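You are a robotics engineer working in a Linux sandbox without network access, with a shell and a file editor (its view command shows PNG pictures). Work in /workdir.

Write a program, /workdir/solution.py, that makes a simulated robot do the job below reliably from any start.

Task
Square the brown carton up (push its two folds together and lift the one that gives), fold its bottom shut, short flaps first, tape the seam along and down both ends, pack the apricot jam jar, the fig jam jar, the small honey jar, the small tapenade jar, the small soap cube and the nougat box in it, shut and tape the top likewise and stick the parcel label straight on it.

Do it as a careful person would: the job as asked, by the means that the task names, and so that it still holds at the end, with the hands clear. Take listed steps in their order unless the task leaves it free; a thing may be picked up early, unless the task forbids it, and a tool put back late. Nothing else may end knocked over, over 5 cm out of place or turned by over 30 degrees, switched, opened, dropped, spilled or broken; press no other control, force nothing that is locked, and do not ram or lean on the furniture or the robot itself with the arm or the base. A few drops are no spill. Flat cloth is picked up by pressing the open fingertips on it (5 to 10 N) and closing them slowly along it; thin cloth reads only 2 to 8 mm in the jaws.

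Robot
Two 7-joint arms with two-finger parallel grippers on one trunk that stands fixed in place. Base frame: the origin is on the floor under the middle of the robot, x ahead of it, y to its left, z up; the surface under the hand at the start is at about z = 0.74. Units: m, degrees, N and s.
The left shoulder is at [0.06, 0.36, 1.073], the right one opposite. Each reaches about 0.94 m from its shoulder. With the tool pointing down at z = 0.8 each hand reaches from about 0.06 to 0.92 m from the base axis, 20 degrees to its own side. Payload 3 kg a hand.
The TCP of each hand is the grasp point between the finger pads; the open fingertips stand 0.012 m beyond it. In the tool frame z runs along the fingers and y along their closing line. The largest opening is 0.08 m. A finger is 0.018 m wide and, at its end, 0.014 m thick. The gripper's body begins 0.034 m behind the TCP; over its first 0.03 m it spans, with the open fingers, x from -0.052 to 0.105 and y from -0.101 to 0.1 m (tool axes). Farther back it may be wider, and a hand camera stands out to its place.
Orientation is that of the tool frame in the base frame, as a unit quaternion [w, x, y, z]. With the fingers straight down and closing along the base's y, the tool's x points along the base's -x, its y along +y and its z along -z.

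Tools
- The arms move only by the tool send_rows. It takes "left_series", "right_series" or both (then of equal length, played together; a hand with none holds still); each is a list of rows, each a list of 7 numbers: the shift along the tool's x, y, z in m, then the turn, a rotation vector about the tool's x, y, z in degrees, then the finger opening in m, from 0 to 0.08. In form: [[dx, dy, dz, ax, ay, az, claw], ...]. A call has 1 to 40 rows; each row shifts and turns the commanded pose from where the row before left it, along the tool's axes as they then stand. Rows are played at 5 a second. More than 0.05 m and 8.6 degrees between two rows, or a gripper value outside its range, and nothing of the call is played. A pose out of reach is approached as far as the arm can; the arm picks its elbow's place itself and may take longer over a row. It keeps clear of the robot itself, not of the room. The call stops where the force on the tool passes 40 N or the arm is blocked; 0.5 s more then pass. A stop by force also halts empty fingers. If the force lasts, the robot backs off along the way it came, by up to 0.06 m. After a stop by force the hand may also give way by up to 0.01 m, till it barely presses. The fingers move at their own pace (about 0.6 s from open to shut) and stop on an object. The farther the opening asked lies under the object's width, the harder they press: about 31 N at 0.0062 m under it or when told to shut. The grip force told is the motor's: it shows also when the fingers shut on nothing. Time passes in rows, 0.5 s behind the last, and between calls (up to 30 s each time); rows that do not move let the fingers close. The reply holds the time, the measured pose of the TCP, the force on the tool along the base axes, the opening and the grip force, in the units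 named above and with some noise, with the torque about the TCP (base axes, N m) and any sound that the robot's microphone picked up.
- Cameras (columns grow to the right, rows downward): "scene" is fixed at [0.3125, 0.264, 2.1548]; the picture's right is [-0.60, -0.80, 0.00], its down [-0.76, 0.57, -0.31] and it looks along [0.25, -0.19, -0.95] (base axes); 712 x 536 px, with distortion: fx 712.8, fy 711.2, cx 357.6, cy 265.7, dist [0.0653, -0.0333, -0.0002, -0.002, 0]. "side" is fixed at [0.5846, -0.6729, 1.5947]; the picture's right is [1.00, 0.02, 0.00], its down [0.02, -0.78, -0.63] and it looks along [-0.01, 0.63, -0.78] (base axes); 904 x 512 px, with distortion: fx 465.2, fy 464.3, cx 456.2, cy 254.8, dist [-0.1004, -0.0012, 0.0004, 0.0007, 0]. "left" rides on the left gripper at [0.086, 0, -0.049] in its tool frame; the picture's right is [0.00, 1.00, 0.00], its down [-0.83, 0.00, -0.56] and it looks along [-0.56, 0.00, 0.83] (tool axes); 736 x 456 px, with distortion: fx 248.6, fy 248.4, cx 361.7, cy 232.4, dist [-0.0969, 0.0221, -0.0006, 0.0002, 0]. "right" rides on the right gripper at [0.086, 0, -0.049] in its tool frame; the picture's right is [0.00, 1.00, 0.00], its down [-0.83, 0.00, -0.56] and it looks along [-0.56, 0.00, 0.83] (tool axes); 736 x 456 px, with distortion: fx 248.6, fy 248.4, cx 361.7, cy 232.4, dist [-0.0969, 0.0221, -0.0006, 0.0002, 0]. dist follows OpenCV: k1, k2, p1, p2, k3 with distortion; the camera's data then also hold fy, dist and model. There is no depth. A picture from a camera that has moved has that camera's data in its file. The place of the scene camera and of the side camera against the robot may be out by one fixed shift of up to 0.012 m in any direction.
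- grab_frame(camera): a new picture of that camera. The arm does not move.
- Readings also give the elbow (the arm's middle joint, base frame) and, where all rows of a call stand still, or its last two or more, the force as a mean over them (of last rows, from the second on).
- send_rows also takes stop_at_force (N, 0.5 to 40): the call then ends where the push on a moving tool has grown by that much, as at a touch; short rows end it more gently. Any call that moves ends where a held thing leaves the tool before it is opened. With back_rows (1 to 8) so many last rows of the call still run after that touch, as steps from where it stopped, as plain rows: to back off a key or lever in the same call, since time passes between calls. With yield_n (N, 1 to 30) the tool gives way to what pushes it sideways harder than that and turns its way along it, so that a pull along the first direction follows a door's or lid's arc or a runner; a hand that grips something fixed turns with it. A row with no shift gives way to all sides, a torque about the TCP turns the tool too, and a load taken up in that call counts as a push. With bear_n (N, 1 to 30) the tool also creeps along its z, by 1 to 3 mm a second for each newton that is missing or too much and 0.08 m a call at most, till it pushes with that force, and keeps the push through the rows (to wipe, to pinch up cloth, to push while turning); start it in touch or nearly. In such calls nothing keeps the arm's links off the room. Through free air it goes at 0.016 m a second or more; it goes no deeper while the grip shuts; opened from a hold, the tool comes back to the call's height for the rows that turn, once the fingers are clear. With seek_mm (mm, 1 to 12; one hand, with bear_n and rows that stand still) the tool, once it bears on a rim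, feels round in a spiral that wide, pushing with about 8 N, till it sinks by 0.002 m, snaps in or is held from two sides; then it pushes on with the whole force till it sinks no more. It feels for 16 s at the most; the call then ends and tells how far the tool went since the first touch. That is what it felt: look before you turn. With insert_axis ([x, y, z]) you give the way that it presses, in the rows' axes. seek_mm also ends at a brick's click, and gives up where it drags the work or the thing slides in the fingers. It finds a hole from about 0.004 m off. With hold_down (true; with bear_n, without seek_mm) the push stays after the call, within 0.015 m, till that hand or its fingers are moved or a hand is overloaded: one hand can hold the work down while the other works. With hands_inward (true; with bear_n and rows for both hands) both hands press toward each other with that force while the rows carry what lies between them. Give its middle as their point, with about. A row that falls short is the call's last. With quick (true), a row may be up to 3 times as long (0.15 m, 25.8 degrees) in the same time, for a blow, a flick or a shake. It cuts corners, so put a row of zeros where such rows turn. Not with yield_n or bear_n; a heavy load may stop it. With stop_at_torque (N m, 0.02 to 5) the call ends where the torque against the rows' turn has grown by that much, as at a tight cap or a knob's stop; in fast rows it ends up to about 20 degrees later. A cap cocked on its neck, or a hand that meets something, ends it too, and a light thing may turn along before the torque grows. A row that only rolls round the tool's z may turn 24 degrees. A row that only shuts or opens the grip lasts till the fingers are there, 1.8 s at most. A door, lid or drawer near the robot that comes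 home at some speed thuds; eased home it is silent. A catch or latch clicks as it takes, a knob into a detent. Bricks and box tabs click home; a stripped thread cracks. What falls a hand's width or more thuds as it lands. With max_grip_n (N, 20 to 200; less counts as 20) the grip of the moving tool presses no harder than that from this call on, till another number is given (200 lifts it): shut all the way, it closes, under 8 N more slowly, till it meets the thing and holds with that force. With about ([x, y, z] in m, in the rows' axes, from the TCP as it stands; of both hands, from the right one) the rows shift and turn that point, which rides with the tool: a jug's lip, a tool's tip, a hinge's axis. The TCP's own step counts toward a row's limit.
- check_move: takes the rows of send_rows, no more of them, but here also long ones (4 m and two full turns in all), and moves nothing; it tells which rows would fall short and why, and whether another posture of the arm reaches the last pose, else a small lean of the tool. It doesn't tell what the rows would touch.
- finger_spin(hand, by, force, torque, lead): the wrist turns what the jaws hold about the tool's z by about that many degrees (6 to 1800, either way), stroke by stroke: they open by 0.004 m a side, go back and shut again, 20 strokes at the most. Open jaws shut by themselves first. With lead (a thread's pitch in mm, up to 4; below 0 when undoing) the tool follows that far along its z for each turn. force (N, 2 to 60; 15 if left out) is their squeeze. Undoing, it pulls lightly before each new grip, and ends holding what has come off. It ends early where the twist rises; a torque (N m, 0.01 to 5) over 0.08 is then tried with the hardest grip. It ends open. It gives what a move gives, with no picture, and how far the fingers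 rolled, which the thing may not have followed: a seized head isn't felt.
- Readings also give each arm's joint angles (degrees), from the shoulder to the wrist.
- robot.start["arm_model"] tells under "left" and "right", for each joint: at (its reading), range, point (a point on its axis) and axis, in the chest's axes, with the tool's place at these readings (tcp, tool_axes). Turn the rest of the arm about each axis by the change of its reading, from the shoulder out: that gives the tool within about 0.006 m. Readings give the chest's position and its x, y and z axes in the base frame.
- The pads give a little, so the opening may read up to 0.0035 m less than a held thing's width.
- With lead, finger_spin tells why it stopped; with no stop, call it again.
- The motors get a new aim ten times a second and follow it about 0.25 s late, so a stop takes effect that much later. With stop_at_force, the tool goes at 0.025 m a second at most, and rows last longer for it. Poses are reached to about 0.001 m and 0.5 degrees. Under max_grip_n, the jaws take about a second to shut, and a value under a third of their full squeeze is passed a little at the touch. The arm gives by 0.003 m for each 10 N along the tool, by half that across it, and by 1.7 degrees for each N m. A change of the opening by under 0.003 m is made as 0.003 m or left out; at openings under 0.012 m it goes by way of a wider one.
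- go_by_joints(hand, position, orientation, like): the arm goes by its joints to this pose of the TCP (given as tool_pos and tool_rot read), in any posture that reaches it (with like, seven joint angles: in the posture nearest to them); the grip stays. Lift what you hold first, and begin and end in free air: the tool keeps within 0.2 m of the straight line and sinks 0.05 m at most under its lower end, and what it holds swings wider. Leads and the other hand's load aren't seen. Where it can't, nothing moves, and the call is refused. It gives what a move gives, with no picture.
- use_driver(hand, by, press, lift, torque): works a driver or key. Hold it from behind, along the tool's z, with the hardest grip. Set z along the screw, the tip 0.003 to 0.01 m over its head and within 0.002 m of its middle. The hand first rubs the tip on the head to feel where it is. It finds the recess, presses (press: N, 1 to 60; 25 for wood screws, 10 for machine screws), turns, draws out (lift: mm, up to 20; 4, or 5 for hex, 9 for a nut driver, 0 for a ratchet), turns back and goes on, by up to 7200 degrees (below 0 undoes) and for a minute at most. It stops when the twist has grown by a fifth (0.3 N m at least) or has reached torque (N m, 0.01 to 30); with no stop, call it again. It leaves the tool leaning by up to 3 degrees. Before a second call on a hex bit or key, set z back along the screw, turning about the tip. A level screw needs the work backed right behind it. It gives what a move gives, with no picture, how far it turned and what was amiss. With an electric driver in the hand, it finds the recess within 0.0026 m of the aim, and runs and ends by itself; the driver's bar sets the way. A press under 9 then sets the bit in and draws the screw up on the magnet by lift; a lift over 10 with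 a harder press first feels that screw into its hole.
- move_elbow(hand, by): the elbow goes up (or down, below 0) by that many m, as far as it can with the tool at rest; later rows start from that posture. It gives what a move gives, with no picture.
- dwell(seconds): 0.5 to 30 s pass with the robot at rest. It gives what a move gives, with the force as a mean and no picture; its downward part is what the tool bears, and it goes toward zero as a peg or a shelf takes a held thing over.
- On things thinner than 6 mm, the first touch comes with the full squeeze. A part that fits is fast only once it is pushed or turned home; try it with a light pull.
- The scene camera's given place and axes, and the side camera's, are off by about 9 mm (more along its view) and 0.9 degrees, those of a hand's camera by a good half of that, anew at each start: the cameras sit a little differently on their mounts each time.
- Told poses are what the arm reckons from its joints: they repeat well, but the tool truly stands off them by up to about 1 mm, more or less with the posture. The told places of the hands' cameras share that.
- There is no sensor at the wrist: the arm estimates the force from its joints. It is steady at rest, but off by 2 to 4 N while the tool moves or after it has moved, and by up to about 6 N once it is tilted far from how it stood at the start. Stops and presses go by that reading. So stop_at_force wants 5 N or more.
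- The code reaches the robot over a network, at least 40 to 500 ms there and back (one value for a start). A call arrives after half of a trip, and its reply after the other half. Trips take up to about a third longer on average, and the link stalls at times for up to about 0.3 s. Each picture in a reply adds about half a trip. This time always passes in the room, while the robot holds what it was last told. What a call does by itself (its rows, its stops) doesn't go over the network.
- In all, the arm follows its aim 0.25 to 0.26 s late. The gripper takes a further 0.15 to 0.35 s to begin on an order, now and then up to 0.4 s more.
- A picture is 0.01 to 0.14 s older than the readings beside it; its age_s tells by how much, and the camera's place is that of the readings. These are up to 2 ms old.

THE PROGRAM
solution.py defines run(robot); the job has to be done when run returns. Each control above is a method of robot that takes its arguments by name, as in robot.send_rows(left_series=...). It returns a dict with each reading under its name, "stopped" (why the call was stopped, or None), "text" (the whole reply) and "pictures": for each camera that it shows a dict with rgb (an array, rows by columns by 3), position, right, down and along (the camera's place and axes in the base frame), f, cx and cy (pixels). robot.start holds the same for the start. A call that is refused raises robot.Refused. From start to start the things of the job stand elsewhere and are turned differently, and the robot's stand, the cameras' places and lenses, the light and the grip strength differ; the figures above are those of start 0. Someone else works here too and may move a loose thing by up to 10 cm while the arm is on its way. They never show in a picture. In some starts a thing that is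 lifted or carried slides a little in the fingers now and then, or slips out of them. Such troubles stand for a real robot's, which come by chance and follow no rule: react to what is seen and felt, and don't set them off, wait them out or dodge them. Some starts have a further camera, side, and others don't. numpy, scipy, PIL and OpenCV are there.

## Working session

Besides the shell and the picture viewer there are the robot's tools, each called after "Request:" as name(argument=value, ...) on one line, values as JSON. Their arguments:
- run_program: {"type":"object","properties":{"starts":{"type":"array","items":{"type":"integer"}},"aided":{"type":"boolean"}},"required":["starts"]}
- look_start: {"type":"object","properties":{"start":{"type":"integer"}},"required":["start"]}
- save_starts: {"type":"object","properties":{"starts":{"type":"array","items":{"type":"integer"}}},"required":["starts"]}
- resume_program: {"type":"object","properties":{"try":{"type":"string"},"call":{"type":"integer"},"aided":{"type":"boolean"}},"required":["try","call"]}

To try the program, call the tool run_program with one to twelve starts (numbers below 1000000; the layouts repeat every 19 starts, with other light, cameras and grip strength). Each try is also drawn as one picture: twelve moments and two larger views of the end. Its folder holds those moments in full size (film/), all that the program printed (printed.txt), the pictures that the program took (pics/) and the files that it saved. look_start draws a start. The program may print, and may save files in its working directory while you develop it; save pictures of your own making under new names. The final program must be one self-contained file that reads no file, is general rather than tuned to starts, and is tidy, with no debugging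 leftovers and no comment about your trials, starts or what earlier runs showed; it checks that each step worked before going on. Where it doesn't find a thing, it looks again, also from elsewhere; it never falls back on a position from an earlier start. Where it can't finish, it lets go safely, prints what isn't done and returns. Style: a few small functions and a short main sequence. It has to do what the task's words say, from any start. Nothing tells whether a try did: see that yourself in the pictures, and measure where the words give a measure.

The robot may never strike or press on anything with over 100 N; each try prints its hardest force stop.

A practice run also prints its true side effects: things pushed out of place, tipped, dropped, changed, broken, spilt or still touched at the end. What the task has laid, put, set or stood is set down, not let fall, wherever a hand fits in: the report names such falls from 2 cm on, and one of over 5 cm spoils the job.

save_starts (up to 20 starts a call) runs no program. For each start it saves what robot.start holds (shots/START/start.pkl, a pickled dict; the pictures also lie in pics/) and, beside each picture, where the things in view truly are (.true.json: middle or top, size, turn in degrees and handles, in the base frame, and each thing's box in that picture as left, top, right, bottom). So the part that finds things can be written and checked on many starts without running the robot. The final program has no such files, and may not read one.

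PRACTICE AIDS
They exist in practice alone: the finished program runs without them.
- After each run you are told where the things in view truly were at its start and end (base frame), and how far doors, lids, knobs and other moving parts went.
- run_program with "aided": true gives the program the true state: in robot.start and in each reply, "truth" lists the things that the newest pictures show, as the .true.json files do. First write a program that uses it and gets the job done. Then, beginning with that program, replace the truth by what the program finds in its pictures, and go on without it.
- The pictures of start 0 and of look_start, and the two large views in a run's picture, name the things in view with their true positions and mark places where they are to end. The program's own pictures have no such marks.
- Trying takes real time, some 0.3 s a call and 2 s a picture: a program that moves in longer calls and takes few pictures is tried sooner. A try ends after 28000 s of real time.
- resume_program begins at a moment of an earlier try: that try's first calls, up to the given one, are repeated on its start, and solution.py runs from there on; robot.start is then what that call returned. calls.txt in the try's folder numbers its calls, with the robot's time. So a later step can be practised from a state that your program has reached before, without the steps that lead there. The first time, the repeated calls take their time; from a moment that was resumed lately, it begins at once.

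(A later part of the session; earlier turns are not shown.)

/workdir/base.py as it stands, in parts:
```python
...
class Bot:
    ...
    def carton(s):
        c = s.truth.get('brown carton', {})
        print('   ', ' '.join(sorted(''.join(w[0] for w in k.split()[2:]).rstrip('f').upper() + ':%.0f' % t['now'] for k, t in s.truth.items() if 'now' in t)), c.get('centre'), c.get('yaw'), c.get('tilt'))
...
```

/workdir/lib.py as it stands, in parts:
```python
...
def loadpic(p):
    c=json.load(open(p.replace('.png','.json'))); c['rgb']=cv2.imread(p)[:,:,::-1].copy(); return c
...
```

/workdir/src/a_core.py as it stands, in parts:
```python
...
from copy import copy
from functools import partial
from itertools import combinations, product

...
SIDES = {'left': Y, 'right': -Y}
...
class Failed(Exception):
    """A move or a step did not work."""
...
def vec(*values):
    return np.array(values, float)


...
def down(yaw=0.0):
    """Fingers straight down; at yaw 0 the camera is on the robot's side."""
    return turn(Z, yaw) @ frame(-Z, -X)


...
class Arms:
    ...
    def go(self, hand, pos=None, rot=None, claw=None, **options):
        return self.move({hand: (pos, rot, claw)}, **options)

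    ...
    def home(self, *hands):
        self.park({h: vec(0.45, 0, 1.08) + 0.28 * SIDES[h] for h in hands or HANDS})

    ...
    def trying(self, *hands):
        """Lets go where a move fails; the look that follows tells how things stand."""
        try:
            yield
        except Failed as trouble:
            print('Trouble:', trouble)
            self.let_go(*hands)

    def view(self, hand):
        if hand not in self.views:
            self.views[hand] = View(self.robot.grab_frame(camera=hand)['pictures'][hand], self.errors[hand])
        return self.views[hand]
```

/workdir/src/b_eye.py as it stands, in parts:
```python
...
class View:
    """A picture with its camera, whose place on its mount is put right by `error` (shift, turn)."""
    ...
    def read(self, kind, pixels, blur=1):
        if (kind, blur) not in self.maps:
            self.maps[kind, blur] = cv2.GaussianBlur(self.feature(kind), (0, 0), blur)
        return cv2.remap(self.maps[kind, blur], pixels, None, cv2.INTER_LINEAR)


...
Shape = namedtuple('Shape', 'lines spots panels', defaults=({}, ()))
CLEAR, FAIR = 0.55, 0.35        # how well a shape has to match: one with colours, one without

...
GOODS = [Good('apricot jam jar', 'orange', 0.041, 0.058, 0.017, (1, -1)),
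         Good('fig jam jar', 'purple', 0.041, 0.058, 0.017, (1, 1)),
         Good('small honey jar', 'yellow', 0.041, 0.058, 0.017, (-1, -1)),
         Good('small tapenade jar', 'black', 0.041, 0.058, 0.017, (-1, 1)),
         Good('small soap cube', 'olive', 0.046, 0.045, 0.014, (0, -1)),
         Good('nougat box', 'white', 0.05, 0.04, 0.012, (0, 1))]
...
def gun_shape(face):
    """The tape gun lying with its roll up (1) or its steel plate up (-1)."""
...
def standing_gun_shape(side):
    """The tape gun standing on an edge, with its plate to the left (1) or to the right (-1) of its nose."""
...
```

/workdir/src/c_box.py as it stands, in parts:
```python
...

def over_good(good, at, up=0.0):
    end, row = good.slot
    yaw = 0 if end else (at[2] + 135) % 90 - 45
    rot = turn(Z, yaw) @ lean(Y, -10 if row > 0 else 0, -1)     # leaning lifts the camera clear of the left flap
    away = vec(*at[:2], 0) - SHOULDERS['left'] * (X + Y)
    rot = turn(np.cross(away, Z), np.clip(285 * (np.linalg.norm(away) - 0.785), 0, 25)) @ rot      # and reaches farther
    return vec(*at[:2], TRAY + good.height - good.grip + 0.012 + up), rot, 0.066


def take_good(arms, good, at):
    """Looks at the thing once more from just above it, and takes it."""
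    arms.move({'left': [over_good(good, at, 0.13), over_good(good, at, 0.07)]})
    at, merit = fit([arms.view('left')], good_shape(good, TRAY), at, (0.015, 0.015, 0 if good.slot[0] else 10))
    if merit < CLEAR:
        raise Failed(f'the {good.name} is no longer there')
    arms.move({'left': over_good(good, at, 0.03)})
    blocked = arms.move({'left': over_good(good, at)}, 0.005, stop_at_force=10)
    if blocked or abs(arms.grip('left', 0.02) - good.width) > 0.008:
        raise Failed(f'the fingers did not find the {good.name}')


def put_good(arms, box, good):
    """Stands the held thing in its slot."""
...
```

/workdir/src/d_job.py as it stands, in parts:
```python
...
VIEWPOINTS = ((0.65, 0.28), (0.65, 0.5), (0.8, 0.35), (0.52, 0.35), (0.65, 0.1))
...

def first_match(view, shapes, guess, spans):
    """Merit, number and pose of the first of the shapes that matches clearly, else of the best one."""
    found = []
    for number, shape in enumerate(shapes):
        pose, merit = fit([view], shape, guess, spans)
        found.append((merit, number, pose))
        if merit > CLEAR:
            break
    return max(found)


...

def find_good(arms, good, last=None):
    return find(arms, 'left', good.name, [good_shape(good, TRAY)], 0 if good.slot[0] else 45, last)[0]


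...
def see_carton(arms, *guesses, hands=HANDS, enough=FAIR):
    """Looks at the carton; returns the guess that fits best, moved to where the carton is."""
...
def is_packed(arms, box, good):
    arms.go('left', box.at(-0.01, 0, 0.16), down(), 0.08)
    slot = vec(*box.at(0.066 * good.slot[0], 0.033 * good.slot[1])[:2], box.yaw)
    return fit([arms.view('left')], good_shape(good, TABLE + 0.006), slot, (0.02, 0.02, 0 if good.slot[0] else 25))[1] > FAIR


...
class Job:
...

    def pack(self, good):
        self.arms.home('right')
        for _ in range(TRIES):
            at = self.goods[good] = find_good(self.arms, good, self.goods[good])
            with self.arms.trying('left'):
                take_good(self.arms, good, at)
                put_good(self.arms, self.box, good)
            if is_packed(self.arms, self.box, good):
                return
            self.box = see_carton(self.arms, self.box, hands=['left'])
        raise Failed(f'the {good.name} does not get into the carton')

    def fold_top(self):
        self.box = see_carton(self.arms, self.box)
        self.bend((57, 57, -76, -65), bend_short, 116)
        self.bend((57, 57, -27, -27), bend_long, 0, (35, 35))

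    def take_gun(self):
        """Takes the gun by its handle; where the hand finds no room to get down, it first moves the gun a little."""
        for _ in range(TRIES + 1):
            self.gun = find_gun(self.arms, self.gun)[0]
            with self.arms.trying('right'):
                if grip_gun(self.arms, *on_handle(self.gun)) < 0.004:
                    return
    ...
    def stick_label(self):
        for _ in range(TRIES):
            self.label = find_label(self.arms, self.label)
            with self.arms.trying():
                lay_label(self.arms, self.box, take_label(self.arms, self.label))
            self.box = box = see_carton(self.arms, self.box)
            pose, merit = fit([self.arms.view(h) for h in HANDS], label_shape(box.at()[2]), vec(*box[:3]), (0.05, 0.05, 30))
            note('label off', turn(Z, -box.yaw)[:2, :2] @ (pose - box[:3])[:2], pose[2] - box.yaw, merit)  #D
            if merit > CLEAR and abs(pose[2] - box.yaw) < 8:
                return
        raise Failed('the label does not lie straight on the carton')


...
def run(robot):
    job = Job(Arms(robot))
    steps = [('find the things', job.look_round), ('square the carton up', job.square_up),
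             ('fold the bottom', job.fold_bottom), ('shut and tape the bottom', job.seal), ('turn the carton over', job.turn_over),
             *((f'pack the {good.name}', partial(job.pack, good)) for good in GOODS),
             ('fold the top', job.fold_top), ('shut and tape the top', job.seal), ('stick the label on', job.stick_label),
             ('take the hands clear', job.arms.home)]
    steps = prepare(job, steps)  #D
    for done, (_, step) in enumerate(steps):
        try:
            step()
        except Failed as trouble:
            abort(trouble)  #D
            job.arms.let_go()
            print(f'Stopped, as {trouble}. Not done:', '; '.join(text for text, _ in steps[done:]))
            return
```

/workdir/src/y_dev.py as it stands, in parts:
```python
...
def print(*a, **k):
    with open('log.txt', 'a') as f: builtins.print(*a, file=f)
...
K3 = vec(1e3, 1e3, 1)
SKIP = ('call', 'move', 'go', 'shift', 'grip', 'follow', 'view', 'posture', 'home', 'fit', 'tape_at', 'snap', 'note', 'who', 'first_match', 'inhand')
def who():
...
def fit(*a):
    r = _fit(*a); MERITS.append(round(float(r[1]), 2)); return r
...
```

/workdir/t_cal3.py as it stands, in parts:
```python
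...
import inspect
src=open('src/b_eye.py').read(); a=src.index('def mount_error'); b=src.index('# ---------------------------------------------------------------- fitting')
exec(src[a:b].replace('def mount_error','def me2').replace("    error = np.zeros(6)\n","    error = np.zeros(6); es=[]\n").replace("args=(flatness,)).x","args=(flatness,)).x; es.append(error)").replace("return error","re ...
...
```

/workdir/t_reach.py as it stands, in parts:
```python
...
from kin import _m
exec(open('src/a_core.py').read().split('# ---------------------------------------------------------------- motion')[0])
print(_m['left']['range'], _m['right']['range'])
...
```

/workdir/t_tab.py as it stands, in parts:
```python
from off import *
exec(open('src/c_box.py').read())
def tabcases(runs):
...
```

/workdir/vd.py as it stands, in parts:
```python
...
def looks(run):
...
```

```bash
cd /workdir && python - <<'E'
def sub(f,a,b):
    s=open(f).read(); assert s.count(a)==1,(f,a,s.count(a)); open(f,'w').write(s.replace(a,b))
A,B,C,D='src/a_core.py','src/b_eye.py','src/c_box.py','src/d_job.py'
sub(B,"CLEAR, FAIR = 0.55, 0.35        # how well a shape has to match: one with colours, one without","SURE, CLEAR, FAIR = 0.7, 0.47, 0.35     # how well a shape matches")
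s=open(D).read(); a=s.index("def first_match"); b=s.index("def find_good")
s=s[:a]+'''def best_match(view, shapes, guess, spans):
    """Merit, number and pose of the shape that matches best."""
    found = []
    for number, shape in enumerate(shapes):
        pose, merit = fit([view], shape, guess, spans)
        found.append((merit, number, (*pose[:2], (pose[2] + 180) % 360 - 180)))
        if merit > SURE:
            break
    return max(found)


def find(arms, hand, name, shapes, spin, last=None):
    """Looks for a thing from above where it last was, then from elsewhere; returns its pose and its shape's number."""
    spots, best = [vec(x, y * SIDES[hand][1], 0) for x, y in VIEWPOINTS], (0,)
    for spot in spots if last is None else [last, *spots]:
        for _ in range(2):
            over = vec(min(spot[0] - 0.03, 0.74), spot[1], 0.98)
            if np.linalg.norm(arms.aim[hand][0] - over) > 0.001:
                with suppress(Failed):
                    arms.go(hand, over, down(), 0.08)
            merit, number, pose = found = best_match(arms.view(hand), shapes, spot, (0.2, 0.2, spin))
            beneath = np.linalg.norm((pose - spot)[:2]) < 0.05
            if merit > SURE and (beneath or last is None):
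                return vec(*pose), number
            best = max(best, found)
            if beneath or merit < FAIR:
                break
            spot = vec(*pose)
    if best[0] < CLEAR:
        raise Failed(f'the {name} is nowhere to be seen')
    return vec(*best[2]), best[1]


'''+s[b:]
a=s.index("    def pack(self, good):"); b=s.index("    def fold_top")
s=s[:a]+'''    def pack(self, good):
        """Returns whether the thing got into the carton."""
        for spin in (0, 90, 0 if good.slot[0] == 0 else 45):
            at = self.goods[good] = find_good(self.arms, good, self.goods[good])
            with self.arms.trying('left'):
                take_good(self.arms, good, at, spin)
                put_good(self.arms, self.box, good)
            if is_packed(self.arms, self.box, good):
                return True
            self.box = see_carton(self.arms, self.box, hands=['left'])

    def pack_goods(self):
        """A thing that can't be got at waits till the others are out of its way."""
        waiting = list(GOODS)
        self.arms.home('right')
        for good in GOODS * 2:
            with self.arms.trying('left'):
                if good in waiting and self.pack(good):
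                    waiting.remove(good)
        if waiting:
            raise Failed('the carton lacks the ' + ' and the '.join(good.name for good in waiting))

'''+s[b:]
open(D,'w').write(s)
sub(D,"""             *((f'pack the {good.name}', partial(job.pack, good)) for good in GOODS),
             ('fold the top', job.fold_top), ('shut and tape the top', job.seal), ('stick the label on', job.stick_label),
             ('take the hands clear', job.arms.home)]""","""             ('pack the goods', job.pack_goods), ('fold the top', job.fold_top), ('shut and tape the top', job.seal),
             ('stick the label on', job.stick_label), ('take the hands clear', job.arms.home)]""")
sub(D,"if merit > CLEAR and abs(pose[2] - box.yaw) < 8","if merit > CLEAR and abs(pose[2] - box.yaw) < 8")
sub(A,"from functools import partial\n","")
sub(C,"""def over_good(good, at, up=0.0):
    end, row = good.slot
    yaw = 0 if end else (at[2] + 135) % 90 - 45
""","""def over_good(good, at, up=0.0, spin=0):
    end, row = good.slot
    yaw = spin + (0 if end else (at[2] + 135) % 90 - 45)
""")
sub(C,"def take_good(arms, good, at):","def take_good(arms, good, at, spin):")
sub(C,"[over_good(good, at, 0.13), over_good(good, at, 0.07)]","[over_good(good, at, 0.13, spin), over_good(good, at, 0.07, spin)]")
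sub(C,"over_good(good, at, 0.03)}","over_good(good, at, 0.03, spin)}")
sub(C,"over_good(good, at)}, 0.005","over_good(good, at, 0, spin)}, 0.005")
sub(C,"good.width) > 0.008:","good.width) > 0.013:")
sub('src/y_dev.py',"'first_match'","'best_match'")
E
cat > e.py <<'E'
STATE=None
CALL0=STATE['call'] if STATE else 0
def experiment(job, steps): return steps
E
./B; python fake.py 2>&1 | tail -4; cat > t_find.py <<'E'
from off import *
exec(open('src/c_box.py').read()); exec(open('src/d_job.py').read())
from multiprocessing import Pool
def job(a):
    run,d=a; v=View(loadpic(d['file']),vec(*d['err'])); t=d['truth'].get('green tape gun')
    if not t: return
    shapes=[gun_shape(1), gun_shape(-1), standing_gun_shape(1), standing_gun_shape(-1)]
    return run[-10:],d['call'],t['tilt'],[round(float(fit([v],s,vec(*d['pose'][1][:2],0),(0.2,0.2,180))[1]),2) for s in shapes]
jobs=[]
for run in sorted(glob.glob('runs/06[0-5]_start*')):
    for d in looks(run):
        t=d['truth'].get('green tape gun')
        if d['tag']=='find' and d['cam']=='right' and t and t['tilt']>10 and 'err' in d and d['err']: jobs.append((run,d))
print(len(jobs))
for r in Pool(4).map(job,jobs[:16]): print(r)
E
nproc; timeout 500 python t_find.py; cat log.txt 2>/dev/null; rm -f log.txt
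```

```text
UNDEFINED hand in top
UNDEFINED side in top
UNDEFINED form in top
UNDEFINED angle in top
FAILED the tape does not lie as it should
#547 let_go |r 790,-140,1155 e 0,0,-0 F 0,0,0 |  NOTE ['rip']
Stopped, as the tape does not lie as it should. Not done: shut and tape the bottom; turn the carton over; pack the goods; fold the top; shut and tape 
1005.5000000000019 85
2
58
('060_start0', 40, 176, [0.37, 0.88, 0.54, 0.53])
('060_start0', 65, 177, [0.27, 0.17, 0.37, 0.54])
('060_start0', 69, 177, [0.26, 0.31, 0.37, 0.59])
('60_start11', 42, 173, [0.3, 0.62, 0.46, 0.69])
('60_start11', 46, 173, [0.41, 0.78, 0.57, 0.65])
('60_start11', 48, 173, [0.02, 0.04, 0.01, 0.01])
('60_start13', 40, 176, [0.34, 0.82, 0.57, 0.53])
('60_start15', 34, 176, [0.35, 0.87, 0.54, 0.55])
('60_start15', 38, 176, [0.33, 0.71, 0.46, 0.52])
('60_start16', 40, 176, [0.35, 0.87, 0.58, 0.55])
('60_start16', 88, 174, [0.35, 0.6, 0.47, 0.6])
('60_start16', 90, 174, [0.4, 0.87, 0.51, 0.6])
('60_start16', 95, 174, [0.4, 0.85, 0.5, 0.6])
('60_start16', 100, 174, [0.41, 0.85, 0.5, 0.6])
('60_start16', 105, 174, [0.4, 0.84, 0.49, 0.59])
('60_start16', 110, 174, [0.4, 0.84, 0.48, 0.58])
```

```bash
cd /workdir && cat e.py && cat B && wc -l src/*.py solution.py && cat src/y_dev.py
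```

```text
STATE=None
CALL0=STATE['call'] if STATE else 0
def experiment(job, steps): return steps
#!/bin/bash
# B: development build; B clean: final build
if [ "$1" = clean ]; then cat src/[a-d]*.py | grep -v '#D$' > solution.py; python chk.py solution.py u; else cat src/*.py e.py > solution.py; python chk.py; fi
   202 src/a_core.py
   265 src/b_eye.py
   530 src/c_box.py
   268 src/d_job.py
    86 src/y_dev.py
  1354 solution.py
  2705 total


# ================= development harness
import builtins, json, sys, time
def print(*a, **k):
    with open('log.txt', 'a') as f: builtins.print(*a, file=f)
np.set_printoptions(precision=4, suppress=True, linewidth=200)
def f0(v, k=1): return ','.join('%.0f' % x for x in np.asarray(v)*k)
K3 = vec(1e3, 1e3, 1)
SKIP = ('call', 'move', 'go', 'shift', 'grip', 'follow', 'view', 'posture', 'home', 'fit', 'tape_at', 'snap', 'note', 'who', 'best_match', 'inhand')
def who():
    f = sys._getframe(2)
    while f.f_code.co_name in SKIP or f.f_code.co_name[0] == '<': f = f.f_back
    return f.f_code.co_name
class Spy:
    def __init__(s, robot): s.r = robot; s.n = CALL0; s.start = robot.start; s.Refused = robot.Refused; s.truth = {}; s.all = {}; s.take(robot.start); s.tag = None
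    def take(s, rep):
        if rep.get('truth'): s.truth = {t['name']: t for t in rep['truth']}; s.all.update(s.truth)
    def __getattr__(s, k):
        def call(**kw):
            s.n += 1; w = who(); rep = getattr(s.r, k)(**kw); s.take(rep)
            if k == 'grab_frame':
                p = rep['pictures'][kw['camera']]
                with open('looks.jsonl', 'a') as f:
                    f.write(json.dumps(dict(tag=s.tag or w, cam=kw['camera'], call=s.n, position=list(map(float, p['position'])), truth=s.truth, err=list(A.errors.get(kw['camera'], [])),
                        pose=[A.pose(h)[0].tolist()+A.pose(h)[1].ravel().tolist()+[A.width(h)] for h in HANDS]))+'\n')
                return rep
            notes = [l.replace('heard: ', '') for l in rep.get('text', '').split('\n') if ': [' not in l and '_width' not in l and '_grasp' not in l and not l.startswith(('clock', 'stop'))]
            hs = [h for h in HANDS if h+'_series' in kw or kw.get('hand') == h]
            print(f'#{s.n} {w}', *[f"|{h[0]} {f0(rep[h+'_tool_pos'],1e3)} e {f0(vec(*rep[h+'_tool_pos'])-A.aim[h][0],1e3)} F {f0(rep[h+'_force'])}" + (f" w {1e3*rep[h+'_width']:.1f}" if rep[h+'_grasp_force'] > 3 else '') for h in hs],
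                  '|', state(), *(['NOTE', notes] if notes else []), *(['STOP', rep['stopped'][:90]] if rep.get('stopped') else []))
            return rep
        return call
def state():
    T = A.robot.truth; c = T.get('brown carton', {}); i = T.get('brown carton inside', {}); g = T.get('green tape gun')
    a = {''.join(w[0] for w in k.split()[2:4]).upper(): t['now'] for k, t in T.items() if 'now' in t and 'carton' in k}
    w = [180-v if k == 'BW' else v for k, v in a.items() if k[1] == 'W']
    return ('th %.0f ' % w[0] if w else '') + ' '.join('%s:%.0f' % kv for kv in sorted(a.items()) if kv[0][1] != 'W' and abs(kv[1]) > 1.5) + (f" in {f0(i['top'],1000)} y{i['yaw']:.0f}" if i else '')
def note(*a): print('   >', *a)
def snap(tag, *cams):
    A.robot.tag = tag
    for c in cams: A.robot.grab_frame(camera=c)
    A.robot.tag = None
def inhand(tag):
    t=A.robot.truth.get('green tape gun'); p,R=A.pose('right')
    if not t: return note(tag,'no truth')
    c,h=(vec(*t['centre'])-p)@R,(vec(*t['handles'][0])-p)@R; a=np.degrees(np.arctan2(c[2]-h[2],h[0]-c[0]))
    note(tag,'true slip',f0((h[0]-0.044*cos(a),h[2]+0.044*sin(a),-a),K3),'grip',A.reading['right_grasp_force'])
def truly(name):
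    t = A.robot.truth.get(name) or A.robot.all.get(name)
    return t and f"true {f0(t['centre'],1e3)} y{t['yaw']:.0f} t{t['tilt']:.0f}"
def logged(fn, show):
    def wrapper(*a, **k):
        MERITS.clear(); t = time.process_time()
        try: r = fn(*a, **k)
        except Failed: print('   >', fn.__name__, 'FAILED', MERITS); raise
        print(f'   > {A.robot.n}', fn.__name__, show(r, *a), MERITS[-8:], '%.0fs' % (time.process_time()-t)); return r
    return wrapper
MERITS = []; _fit = fit
def fit(*a):
    r = _fit(*a); MERITS.append(round(float(r[1]), 2)); return r
FULL = {'tape gun': 'green tape gun', 'label': 'parcel label'}
find = logged(find, lambda r, a, h, name, *_: f'{name} {f0(r[0],K3)} n{r[1]} {truly(FULL.get(name, name))}')
see_carton = logged(see_carton, lambda r, *_: f'{f0(r[:3],K3)} {r.form} | {state()}')
is_packed = logged(is_packed, lambda r, a, b, g: f'{r} {g.name} box {f0(b[:3],K3)} {truly(g.name)}')
def abort(trouble):
    print('FAILED', trouble); snap('abort', 'scene', 'left', 'right')
def lit(v): return np.round(np.asarray(v, float), 5).tolist()
def prepare(job, steps):
    def wrap(i, text, step):
        def go():
            b = job.box
            print(f'== {i} {text} t={A.reading.get("clock")} STATE', dict(step=i, call=A.robot.n, errors={h: lit(e) for h, e in A.errors.items()}, box=b and (*lit(b[:3]), *b[3:]), goods=[lit(p) for p in job.goods.values()],
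                  gun=None if job.gun is None else lit(job.gun), label=None if job.label is None else lit(job.label), line=float(job.line)))
            step()
        return text, go
    steps = [wrap(i, *s) for i, s in enumerate(steps)]
    if STATE:
        A.errors = {h: vec(*e) for h, e in STATE['errors'].items()}; job.box = Box(*STATE['box']); job.goods = dict(zip(GOODS, np.array(STATE['goods'])))
        job.gun, job.label, job.line = vec(*STATE['gun']), vec(*STATE['label']), STATE['line']; steps = steps[STATE['step']:]
    return experiment(job, steps)
_run, _Arms = run, Arms
def Arms(robot):
    global A
    A = _Arms(robot); return A
def run(robot): _run(Spy(robot))
```

```bash
cd /workdir && cat src/a_core.py src/d_job.py
```

```text
"""Erect a carton, tape its bottom, pack six goods, tape its top and label it."""
from collections import namedtuple
from contextlib import contextmanager, suppress
from copy import copy
from itertools import combinations, product

import cv2
import numpy as np
from scipy.optimize import least_squares
from scipy.spatial.transform import Rotation

X, Y, Z = np.eye(3)
HANDS = ('left', 'right')
SIDES = {'left': Y, 'right': -Y}
TABLE = 0.74
SHOULDERS = {hand: 0.06 * X + 0.36 * side + 1.073 * Z for hand, side in SIDES.items()}
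USUAL = (15, -15, 0, 135, 0, 60, 15)       # joint angles of an arm with its fingers down


class Failed(Exception):
    """A move or a step did not work."""


class OutOfReach(Failed):
    """The arm came as near to a pose as it could."""


# ---------------------------------------------------------------- geometry

def vec(*values):
    return np.array(values, float)


def unit(v):
    return np.asarray(v, float) / np.linalg.norm(v)


def sin(degrees):
    return np.sin(np.radians(degrees))


def cos(degrees):
    return np.cos(np.radians(degrees))


def arc(first, last, step=15.0):
    return np.linspace(first, last, int(np.ceil(np.abs(last - first).max() / step)) + 1)


def turn(axis, degrees):
    return Rotation.from_rotvec(unit(axis) * np.radians(degrees)).as_matrix()


def frame(z, x):
    return np.column_stack([x, np.cross(z, x), z])


def down(yaw=0.0):
    """Fingers straight down; at yaw 0 the camera is on the robot's side."""
    return turn(Z, yaw) @ frame(-Z, -X)


def lean(side, degrees, camera=1):
    """Hand leaning toward `side`, its camera on the upper (1) or lower (-1) side."""
    return frame(-side * sin(degrees) - Z * cos(degrees),
                 camera * (Z * sin(degrees) - side * cos(degrees)))


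def touch(point, normal, rot, claw, gap=0.0):
    """Hand pose whose fingertips stand `gap` off the plane through `point`."""
    reach = abs(rot[:, 0] @ normal) * 0.009 + abs(rot[:, 1] @ normal) * (claw / 2 + 0.014)
    return point + (gap + reach) * normal - 0.012 * rot[:, 2], rot, claw


# ---------------------------------------------------------------- motion

class Arms:
    """Moves both hands through waypoints (position, rotation, opening); None keeps a value."""

    def __init__(self, robot):
        self.robot, self.reading = robot, robot.start
        self.aim = {h: self.pose(h) for h in HANDS}
        self.claw = {h: min(0.08, max(0.0, self.width(h))) for h in HANDS}
        self.errors, self.views = {h: np.zeros(6) for h in HANDS}, {}

    def call(self, control, **arguments):
        try:
            self.reading, self.views = getattr(self.robot, control)(**arguments), {}
        except self.robot.Refused as refusal:
            self.aim = {h: self.pose(h) for h in HANDS}
            raise Failed(refusal) from None
        return self.reading

    def pose(self, hand):
        w, x, y, z = self.reading[hand + '_tool_rot']
        return vec(*self.reading[hand + '_tool_pos']), Rotation.from_quat([x, y, z, w]).as_matrix()

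    def width(self, hand):
        return self.reading[hand + '_width']

    def rows(self, paths, step, twist):
        rows = {h: [] for h in paths}
        for k in range(max(map(len, paths.values()))):
            legs, count = {}, 1
            for hand, path in paths.items():
                old = (*self.aim[hand], self.claw[hand])
                asked = (*(path[k] if k < len(path) else ()), None, None, None)
                pos, rot, claw = (o if a is None else a for o, a in zip(old, asked))
                spin = Rotation.from_matrix(old[1].T @ rot).as_rotvec()
                legs[hand] = old[1], pos - old[0], spin, claw
                size = max(np.linalg.norm(pos - old[0]) / step, np.degrees(np.linalg.norm(spin)) / twist)
                count = max(count, int(np.ceil(size - 1e-6)))
                self.aim[hand], self.claw[hand] = (pos, rot), claw
            for hand, (rot, shift, spin, claw) in legs.items():
                for i in range(count):
                    axes = rot @ Rotation.from_rotvec(spin * i / count).as_matrix()
                    rows[hand].append(np.r_[axes.T @ shift / count, np.degrees(spin) / count, claw].tolist())
        return rows

    def move(self, paths, step=0.04, twist=8.0, **options):
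        """Plays the paths; returns True where a stop that was asked for ended them."""
        paths = {h: p if isinstance(p, list) else [p] for h, p in paths.items()}
        rows = self.rows(paths, step, twist)
        for first in range(0, len(rows[next(iter(rows))]), 40):
            series = {h + '_series': r[first:first + 40] for h, r in rows.items()}
            idle = {h: self.pose(h) for h in HANDS if h not in paths}
            stopped = self.call('send_rows', **series, **options)['stopped']
            if stopped:                 # an idle hand stops pressing, too
                self.aim.update(idle)
            if stopped or 'out of reach' in self.reading['text']:
                self.aim.update({h: self.pose(h) for h in paths})
                if stopped and 'stop_at_force' in options and 'left the tool' not in stopped:
                    return True
                raise Failed(stopped) if stopped else OutOfReach('a pose was out of reach')
        return False

    def follow(self, steps, step=0.04, twist=8.0):
        self.move({h: [poses[h] for poses in steps] for h in HANDS}, step, twist)

    def go(self, hand, pos=None, rot=None, claw=None, **options):
        return self.move({hand: (pos, rot, claw)}, **options)

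    def shift(self, hand, by, **options):
        return self.go(hand, self.aim[hand][0] + by, **options)

    def grip(self, hand, claw, **options):
        self.move({hand: [(None, None, claw), (), (), ()]}, **options)
        return self.width(hand)

    def park(self, spots):
        """Brings the hands up to the spots, fingers down and open, and the arms into their usual posture."""
        paths = {}
        for hand, spot in spots.items():
            pos, rot = self.aim[hand]
            paths[hand] = [(vec(*pos[:2], max(pos[2], min(pos[2] + 0.06, spot[2]))),)]
            if rot[0, 0] > 0.5:
                paths[hand].append((spot, lean(SIDES[hand], 0, -1)))
            paths[hand].append((spot, down(), 0.08))
        self.move(paths)
        for hand in spots:
            self.posture(hand, USUAL)

    def posture(self, hand, joints, pos=None, rot=None):
        """Brings the arm into the posture nearest to these joint angles, with the hand where it is or at a new pose."""
        if pos is not None:
            self.aim[hand] = pos, rot
        elif np.abs(vec(*self.reading[hand + '_joint angles']) - joints).max() < 50:
            return
        pos, rot = self.aim[hand]
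        self.call('go_by_joints', hand=hand, position=pos.tolist(), like=list(joints),
                  orientation=np.roll(Rotation.from_matrix(rot).as_quat(), 1).tolist())

    def home(self, *hands):
        self.park({h: vec(0.45, 0, 1.08) + 0.28 * SIDES[h] for h in hands or HANDS})

    def let_go(self, *hands):
        """Sets down what the hands hold, opens them and lifts them clear."""
        for hand in hands or HANDS:
            self.aim[hand] = self.pose(hand)
            if f'{hand} hand out of reach' in self.reading['text']:
                with suppress(Failed):
                    self.shift(hand, 0.04 * unit((SHOULDERS[hand] - self.aim[hand][0]) * (X + Y)))
            if self.reading[hand + '_grasp_force'] > 5 and self.width(hand) > 0.001:
                with suppress(Failed):
                    self.go(hand, vec(*self.aim[hand][0][:2], TABLE + 0.02), stop_at_force=8)
            with suppress(Failed):
                self.grip(hand, min(0.08, self.width(hand) + 0.02))
                self.shift(hand, 0.09 * Z - 0.04 * self.aim[hand][1][:, 2], step=0.02)

    @contextmanager
    def trying(self, *hands):
        """Lets go where a move fails; the look that follows tells how things stand."""
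        try:
            yield
        except Failed as trouble:
            print('Trouble:', trouble)
            self.let_go(*hands)

    def view(self, hand):
        if hand not in self.views:
            self.views[hand] = View(self.robot.grab_frame(camera=hand)['pictures'][hand], self.errors[hand])
        return self.views[hand]


# ---------------------------------------------------------------- looking

TRIES = 3
SURVEY = ((0.45, 0.28, 1.08, 0, 0), (0.58, 0.36, 1.0, 60, 0), (0.6, 0.42, 0.98, 60, 34),     # x, y, z, yaw, tilt
          (0.66, 0.3, 0.98, 0, 34), (0.58, 0.24, 1.0, -60, 0), (0.52, 0.36, 0.98, 0, 0), (0.58, 0.16, 1.04, 0, 0))
VIEWPOINTS = ((0.65, 0.28), (0.65, 0.5), (0.8, 0.35), (0.52, 0.35), (0.65, 0.1))


def calibrate(arms):
    """Looks over the table from several poses to learn how the cameras sit on the hands."""
    pictures = {h: [] for h in HANDS}
    arms.home()
    for x, y, z, yaw, tilt in SURVEY:
        arms.move({h: (vec(x, 0, z) + y * s, turn(Z, yaw * s[1]) @ lean(-X, -tilt, -1)) for h, s in SIDES.items()})
        for hand in HANDS:
            pictures[hand].append(arms.view(hand).picture)
    arms.errors, arms.views = {h: mount_error(pictures[h]) for h in HANDS}, {}


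def best_match(view, shapes, guess, spans):
    """Merit, number and pose of the shape that matches best."""
    found = []
    for number, shape in enumerate(shapes):
        pose, merit = fit([view], shape, guess, spans)
        found.append((merit, number, (*pose[:2], (pose[2] + 180) % 360 - 180)))
        if merit > SURE:
            break
    return max(found)


def find(arms, hand, name, shapes, spin, last=None):
    """Looks for a thing from above where it last was, then from elsewhere; returns its pose and its shape's number."""
    spots, best = [vec(x, y * SIDES[hand][1], 0) for x, y in VIEWPOINTS], (0,)
    for spot in spots if last is None else [last, *spots]:
        for _ in range(2):
            over = vec(min(spot[0] - 0.03, 0.74), spot[1], 0.98)
            if np.linalg.norm(arms.aim[hand][0] - over) > 0.001:
                with suppress(Failed):
                    arms.go(hand, over, down(), 0.08)
            merit, number, pose = found = best_match(arms.view(hand), shapes, spot, (0.2, 0.2, spin))
            beneath = np.linalg.norm((pose - spot)[:2]) < 0.05
            if merit > SURE and (beneath or last is None):
                return vec(*pose), number
            best = max(best, found)
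            if beneath or merit < FAIR:
                break
            spot = vec(*pose)
    if best[0] < CLEAR:
        raise Failed(f'the {name} is nowhere to be seen')
    return vec(*best[2]), best[1]


def find_good(arms, good, last=None):
    return find(arms, 'left', good.name, [good_shape(good, TRAY)], 0 if good.slot[0] else 45, last)[0]


def find_gun(arms, last=None):
    """The gun's pose, and how it rests."""
    shapes = [gun_shape(1), gun_shape(-1), standing_gun_shape(1), standing_gun_shape(-1)]
    pose, number = find(arms, 'right', 'tape gun', shapes, 180, last)
    return pose, ('roll up', 'plate up', 'on edge', 'on edge')[number]


def find_label(arms, last=None):
    return find(arms, 'right', 'label', [label_shape(FEEDER, 'slate')], 90, last)[0]


def see_carton(arms, *guesses, hands=HANDS, enough=FAIR):
    """Looks at the carton; returns the guess that fits best, moved to where the carton is."""
    top = max(guess.shape.lines[..., 2].max() for guess in guesses)
    for back, aside in ((0.04, 0.2), (0.1, 0.26), (-0.03, 0.17)):
        arms.park({h: vec(guesses[0].x - back, guesses[0].y, max(top + 0.17, 1.04)) + aside * SIDES[h] for h in hands})
        fits = [(*fit([arms.view(h) for h in hands], guess.shape, vec(*guess[:3]),
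                      (0.14, 0.25, 180) if guess.form in FLAT else (0.11, 0.11, 40)), guess) for guess in guesses]
        pose, merit, guess = max(fits, key=lambda found: found[1])
        if merit > enough:
            return Box(*pose, *guess[3:])
    raise Failed('the carton is not to be seen in the form that it should have')


def is_taped(arms, box):
    """Whether tape lies on both sides of the seam, all along it, and down both end walls."""
    def tape_at(hand, places):
        view = arms.view(hand)
        points = np.array([[box.at(along, across, up) for across in (-0.01, 0.01, -0.05, 0.05)] for along, up in places])
        tone = view.read('tone', view.pixels(points))
        note(hand, f0((tone[:, :2] - tone[:, 2:].min(1, keepdims=True)).ravel(), 100))  #D
        return tone[:, :2] > tone[:, 2:].min(1, keepdims=True) + 0.22

    seam = [(along, 0) for along in np.linspace(-0.09, 0.09, 7)]
    parts = [tape_at('left', seam) | tape_at('right', seam)]
    arms.move({'left': (box.at(-0.18, 0.2, 0.16), down(-25)), 'right': (box.at(0.2, -0.12, 0.12), turn(Y, -15) @ down(130))})
    parts += [tape_at(hand, [(end, -depth) for depth in (0.015, 0.022, 0.03)]) for hand, end in zip(HANDS, (-HALF_LONG, HALF_LONG))]
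    return min(part.mean() for part in parts) > 0.8


def is_packed(arms, box, good):
    arms.go('left', box.at(-0.01, 0, 0.16), down(), 0.08)
    slot = vec(*box.at(0.066 * good.slot[0], 0.033 * good.slot[1])[:2], box.yaw)
    return fit([arms.view('left')], good_shape(good, TABLE + 0.006), slot, (0.02, 0.02, 0 if good.slot[0] else 25))[1] > FAIR


# ---------------------------------------------------------------- the job

class Job:
    """The steps of the job, each of which is checked and, if need be, done again."""

    def __init__(self, arms):
        self.arms, self.box, self.goods, self.gun, self.label, self.line = arms, None, {}, None, None, 0.0

    def advance(self, goal, act, *details, halfway=()):
        """Acts on the carton till it is seen to be like `goal`; a miss may leave it in one of the forms `halfway`."""
        for _ in range(TRIES):
            box = self.box
            with self.arms.trying():
                act(self.arms, box, *details or [goal])
            self.box = see_carton(self.arms, *dict.fromkeys([goal, box, *(box._replace(form=form) for form in halfway)]))
            if self.box[3:] == goal[3:] and abs(self.box.yaw - goal.yaw) < 30:
                return
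        raise Failed('the carton does not take the form that it should')

    def bend(self, form, act, *details):
        self.advance(self.box._replace(form=form), act, *details, halfway=set(product(*zip(self.box.form, form))))

    def look_round(self):
        calibrate(self.arms)
        self.goods = {good: find_good(self.arms, good) for good in GOODS}
        self.gun, self.label = find_gun(self.arms)[0], find_label(self.arms)
        self.box = see_carton(self.arms, Box(0.62, 0, -90, 'flat'))

    def square_up(self):
        gun = placed([(0.035, 0.0075, 0.048), (-0.06, -0.017, 0.02), (-0.12, -0.017, 0.02)], self.gun)[0]
        things, flat = np.vstack([gun, *((x, y, 0.06) for x, y, _ in self.goods.values())]), self.box
        self.line = np.clip(free_place(vec(0.585, -0.02), (0.115, 0.14), 0, things, [0.585])[1], -0.08, 0.045)
        room = free_place(vec(*flat[:2]), (0.205, 0.118), flat.yaw, things, np.linspace(0.56, 0.73 - 0.17 * abs(cos(flat.yaw)), 8))
        if np.linalg.norm(room - flat[:2]) > 0.012:         # the hands need room at its folds
            self.advance(Box(*room, *flat[2:]), drag_flat)
        x, y = free_place(vec(0.57, (self.box.y - 0.01) / 2), (0.205, 0.118), -90, things, [0.57])
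        self.advance(Box(x, y - 0.02, 0, 'tube'), square_up, halfway=FLAT)

    def fold_bottom(self):
        self.advance(Box(0.6, self.line, 90, UPRIGHT, ON_FLAPS), stand_up)
        self.bend((53, 53, 0, 0), bend_short, 112)
        self.advance(self.box._replace(x=0.6, y=self.line, yaw=0), swing_round)
        self.bend((53, 53, -27, -27), bend_long, -58, (5, 5))

    def turn_over(self):
        self.advance(Box(0.57, self.line, 0, 'on end'), tip_over)
        self.advance(Box(0.57, self.line, 0, UPRIGHT, ON_BOTTOM), stand_up)
        self.bend((0, 0, -76, -65), bend_long, (-148, -125), (0, 5))
        self.bend((-50, -50, -76, -65), bend_short, -100)

    def pack(self, good):
        """Returns whether the thing got into the carton."""
        for spin in (0, 90, 0 if good.slot[0] == 0 else 45):
            at = self.goods[good] = find_good(self.arms, good, self.goods[good])
            with self.arms.trying('left'):
                take_good(self.arms, good, at, spin)
                put_good(self.arms, self.box, good)
            if is_packed(self.arms, self.box, good):
                return True
            self.box = see_carton(self.arms, self.box, hands=['left'])

    def pack_goods(self):
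        """A thing that can't be got at waits till the others are out of its way."""
        waiting = list(GOODS)
        self.arms.home('right')
        for good in GOODS * 2:
            with self.arms.trying('left'):
                if good in waiting and self.pack(good):
                    waiting.remove(good)
        if waiting:
            raise Failed('the carton lacks the ' + ' and the '.join(good.name for good in waiting))

    def fold_top(self):
        self.box = see_carton(self.arms, self.box)
        self.bend((57, 57, -76, -65), bend_short, 116)
        self.bend((57, 57, -27, -27), bend_long, 0, (35, 35))

    def take_gun(self):
        """Takes the gun by its handle; where the hand finds no room to get down, it first moves the gun a little."""
        for _ in range(TRIES + 1):
            self.gun = find_gun(self.arms, self.gun)[0]
            with self.arms.trying('right'):
                if grip_gun(self.arms, *on_handle(self.gun)) < 0.004:
                    return
                lay_gun(self.arms, self.gun + 0.015 * Y, 0.025)
        raise Failed('the hand does not get hold of the tape gun')

    def restore_gun(self):
        """Sees that the gun lies in its place with its roll up, however it came down."""
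        gun = self.gun
        for _ in range(3 * TRIES):
            gun, rest = find_gun(self.arms, gun)
            if rest == 'roll up' and is_near(gun, self.gun, 0.012, 8):
                return
            with self.arms.trying('right'):
                if rest == 'on edge':
                    topple_gun(self.arms, gun)
                elif rest == 'plate up':
                    flip_gun(self.arms, gun, self.gun)
                else:
                    spin = 180 * (gun[2] < -70)         # the wrist turns only so far that way
                    grip_gun(self.arms, *on_handle(gun, spin))
                    lay_gun(self.arms, self.gun, 0.09, spin)
            self.arms.home('right')
        raise Failed('the tape gun does not get back to its place')

    def shut(self):
        """Folds the long flaps over the short ones, where the left hand keeps them."""
        for _ in range(TRIES):
            with self.arms.trying():
                fold_long_flaps(self.arms, self.box)
                self.box = see_carton(self.arms, self.box._replace(form=SHUT), hands=['right'], enough=0.23)
                return
            self.box = see_carton(self.arms, self.box, self.box._replace(form=AJAR))
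        raise Failed('the long flaps do not get shut')

    def seal(self):
        for _ in range(2 * TRIES):
            self.shut()
            pressing = self.arms.aim['left']
            self.take_gun()
            with self.arms.trying():
                self.arms.go('left', *pressing)
                Taping(self.arms, self.box).run(self.gun)
            self.arms.home('left')
            self.restore_gun()
            self.box = see_carton(self.arms, self.box, self.box._replace(form=AJAR))
            if is_taped(self.arms, self.box):
                self.box = see_carton(self.arms, self.box._replace(form=SHUT))
                return self.arms.home()
        raise Failed('the tape does not lie as it should')

    def stick_label(self):
        for _ in range(TRIES):
            self.label = find_label(self.arms, self.label)
            with self.arms.trying():
                lay_label(self.arms, self.box, take_label(self.arms, self.label))
            self.box = box = see_carton(self.arms, self.box)
            pose, merit = fit([self.arms.view(h) for h in HANDS], label_shape(box.at()[2]), vec(*box[:3]), (0.05, 0.05, 30))
            note('label off', turn(Z, -box.yaw)[:2, :2] @ (pose - box[:3])[:2], pose[2] - box.yaw, merit)  #D
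            if merit > CLEAR and abs(pose[2] - box.yaw) < 8:
                return
        raise Failed('the label does not lie straight on the carton')


def is_near(pose, other, distance, degrees):
    return np.linalg.norm((pose - other)[:2]) < distance and abs(pose[2] - other[2]) < degrees


def run(robot):
    job = Job(Arms(robot))
    steps = [('find the things', job.look_round), ('square the carton up', job.square_up),
             ('fold the bottom', job.fold_bottom), ('shut and tape the bottom', job.seal), ('turn the carton over', job.turn_over),
             ('pack the goods', job.pack_goods), ('fold the top', job.fold_top), ('shut and tape the top', job.seal),
             ('stick the label on', job.stick_label), ('take the hands clear', job.arms.home)]
    steps = prepare(job, steps)  #D
    for done, (_, step) in enumerate(steps):
        try:
            step()
        except Failed as trouble:
            abort(trouble)  #D
            job.arms.let_go()
            print(f'Stopped, as {trouble}. Not done:', '; '.join(text for text, _ in steps[done:]))
            return
```

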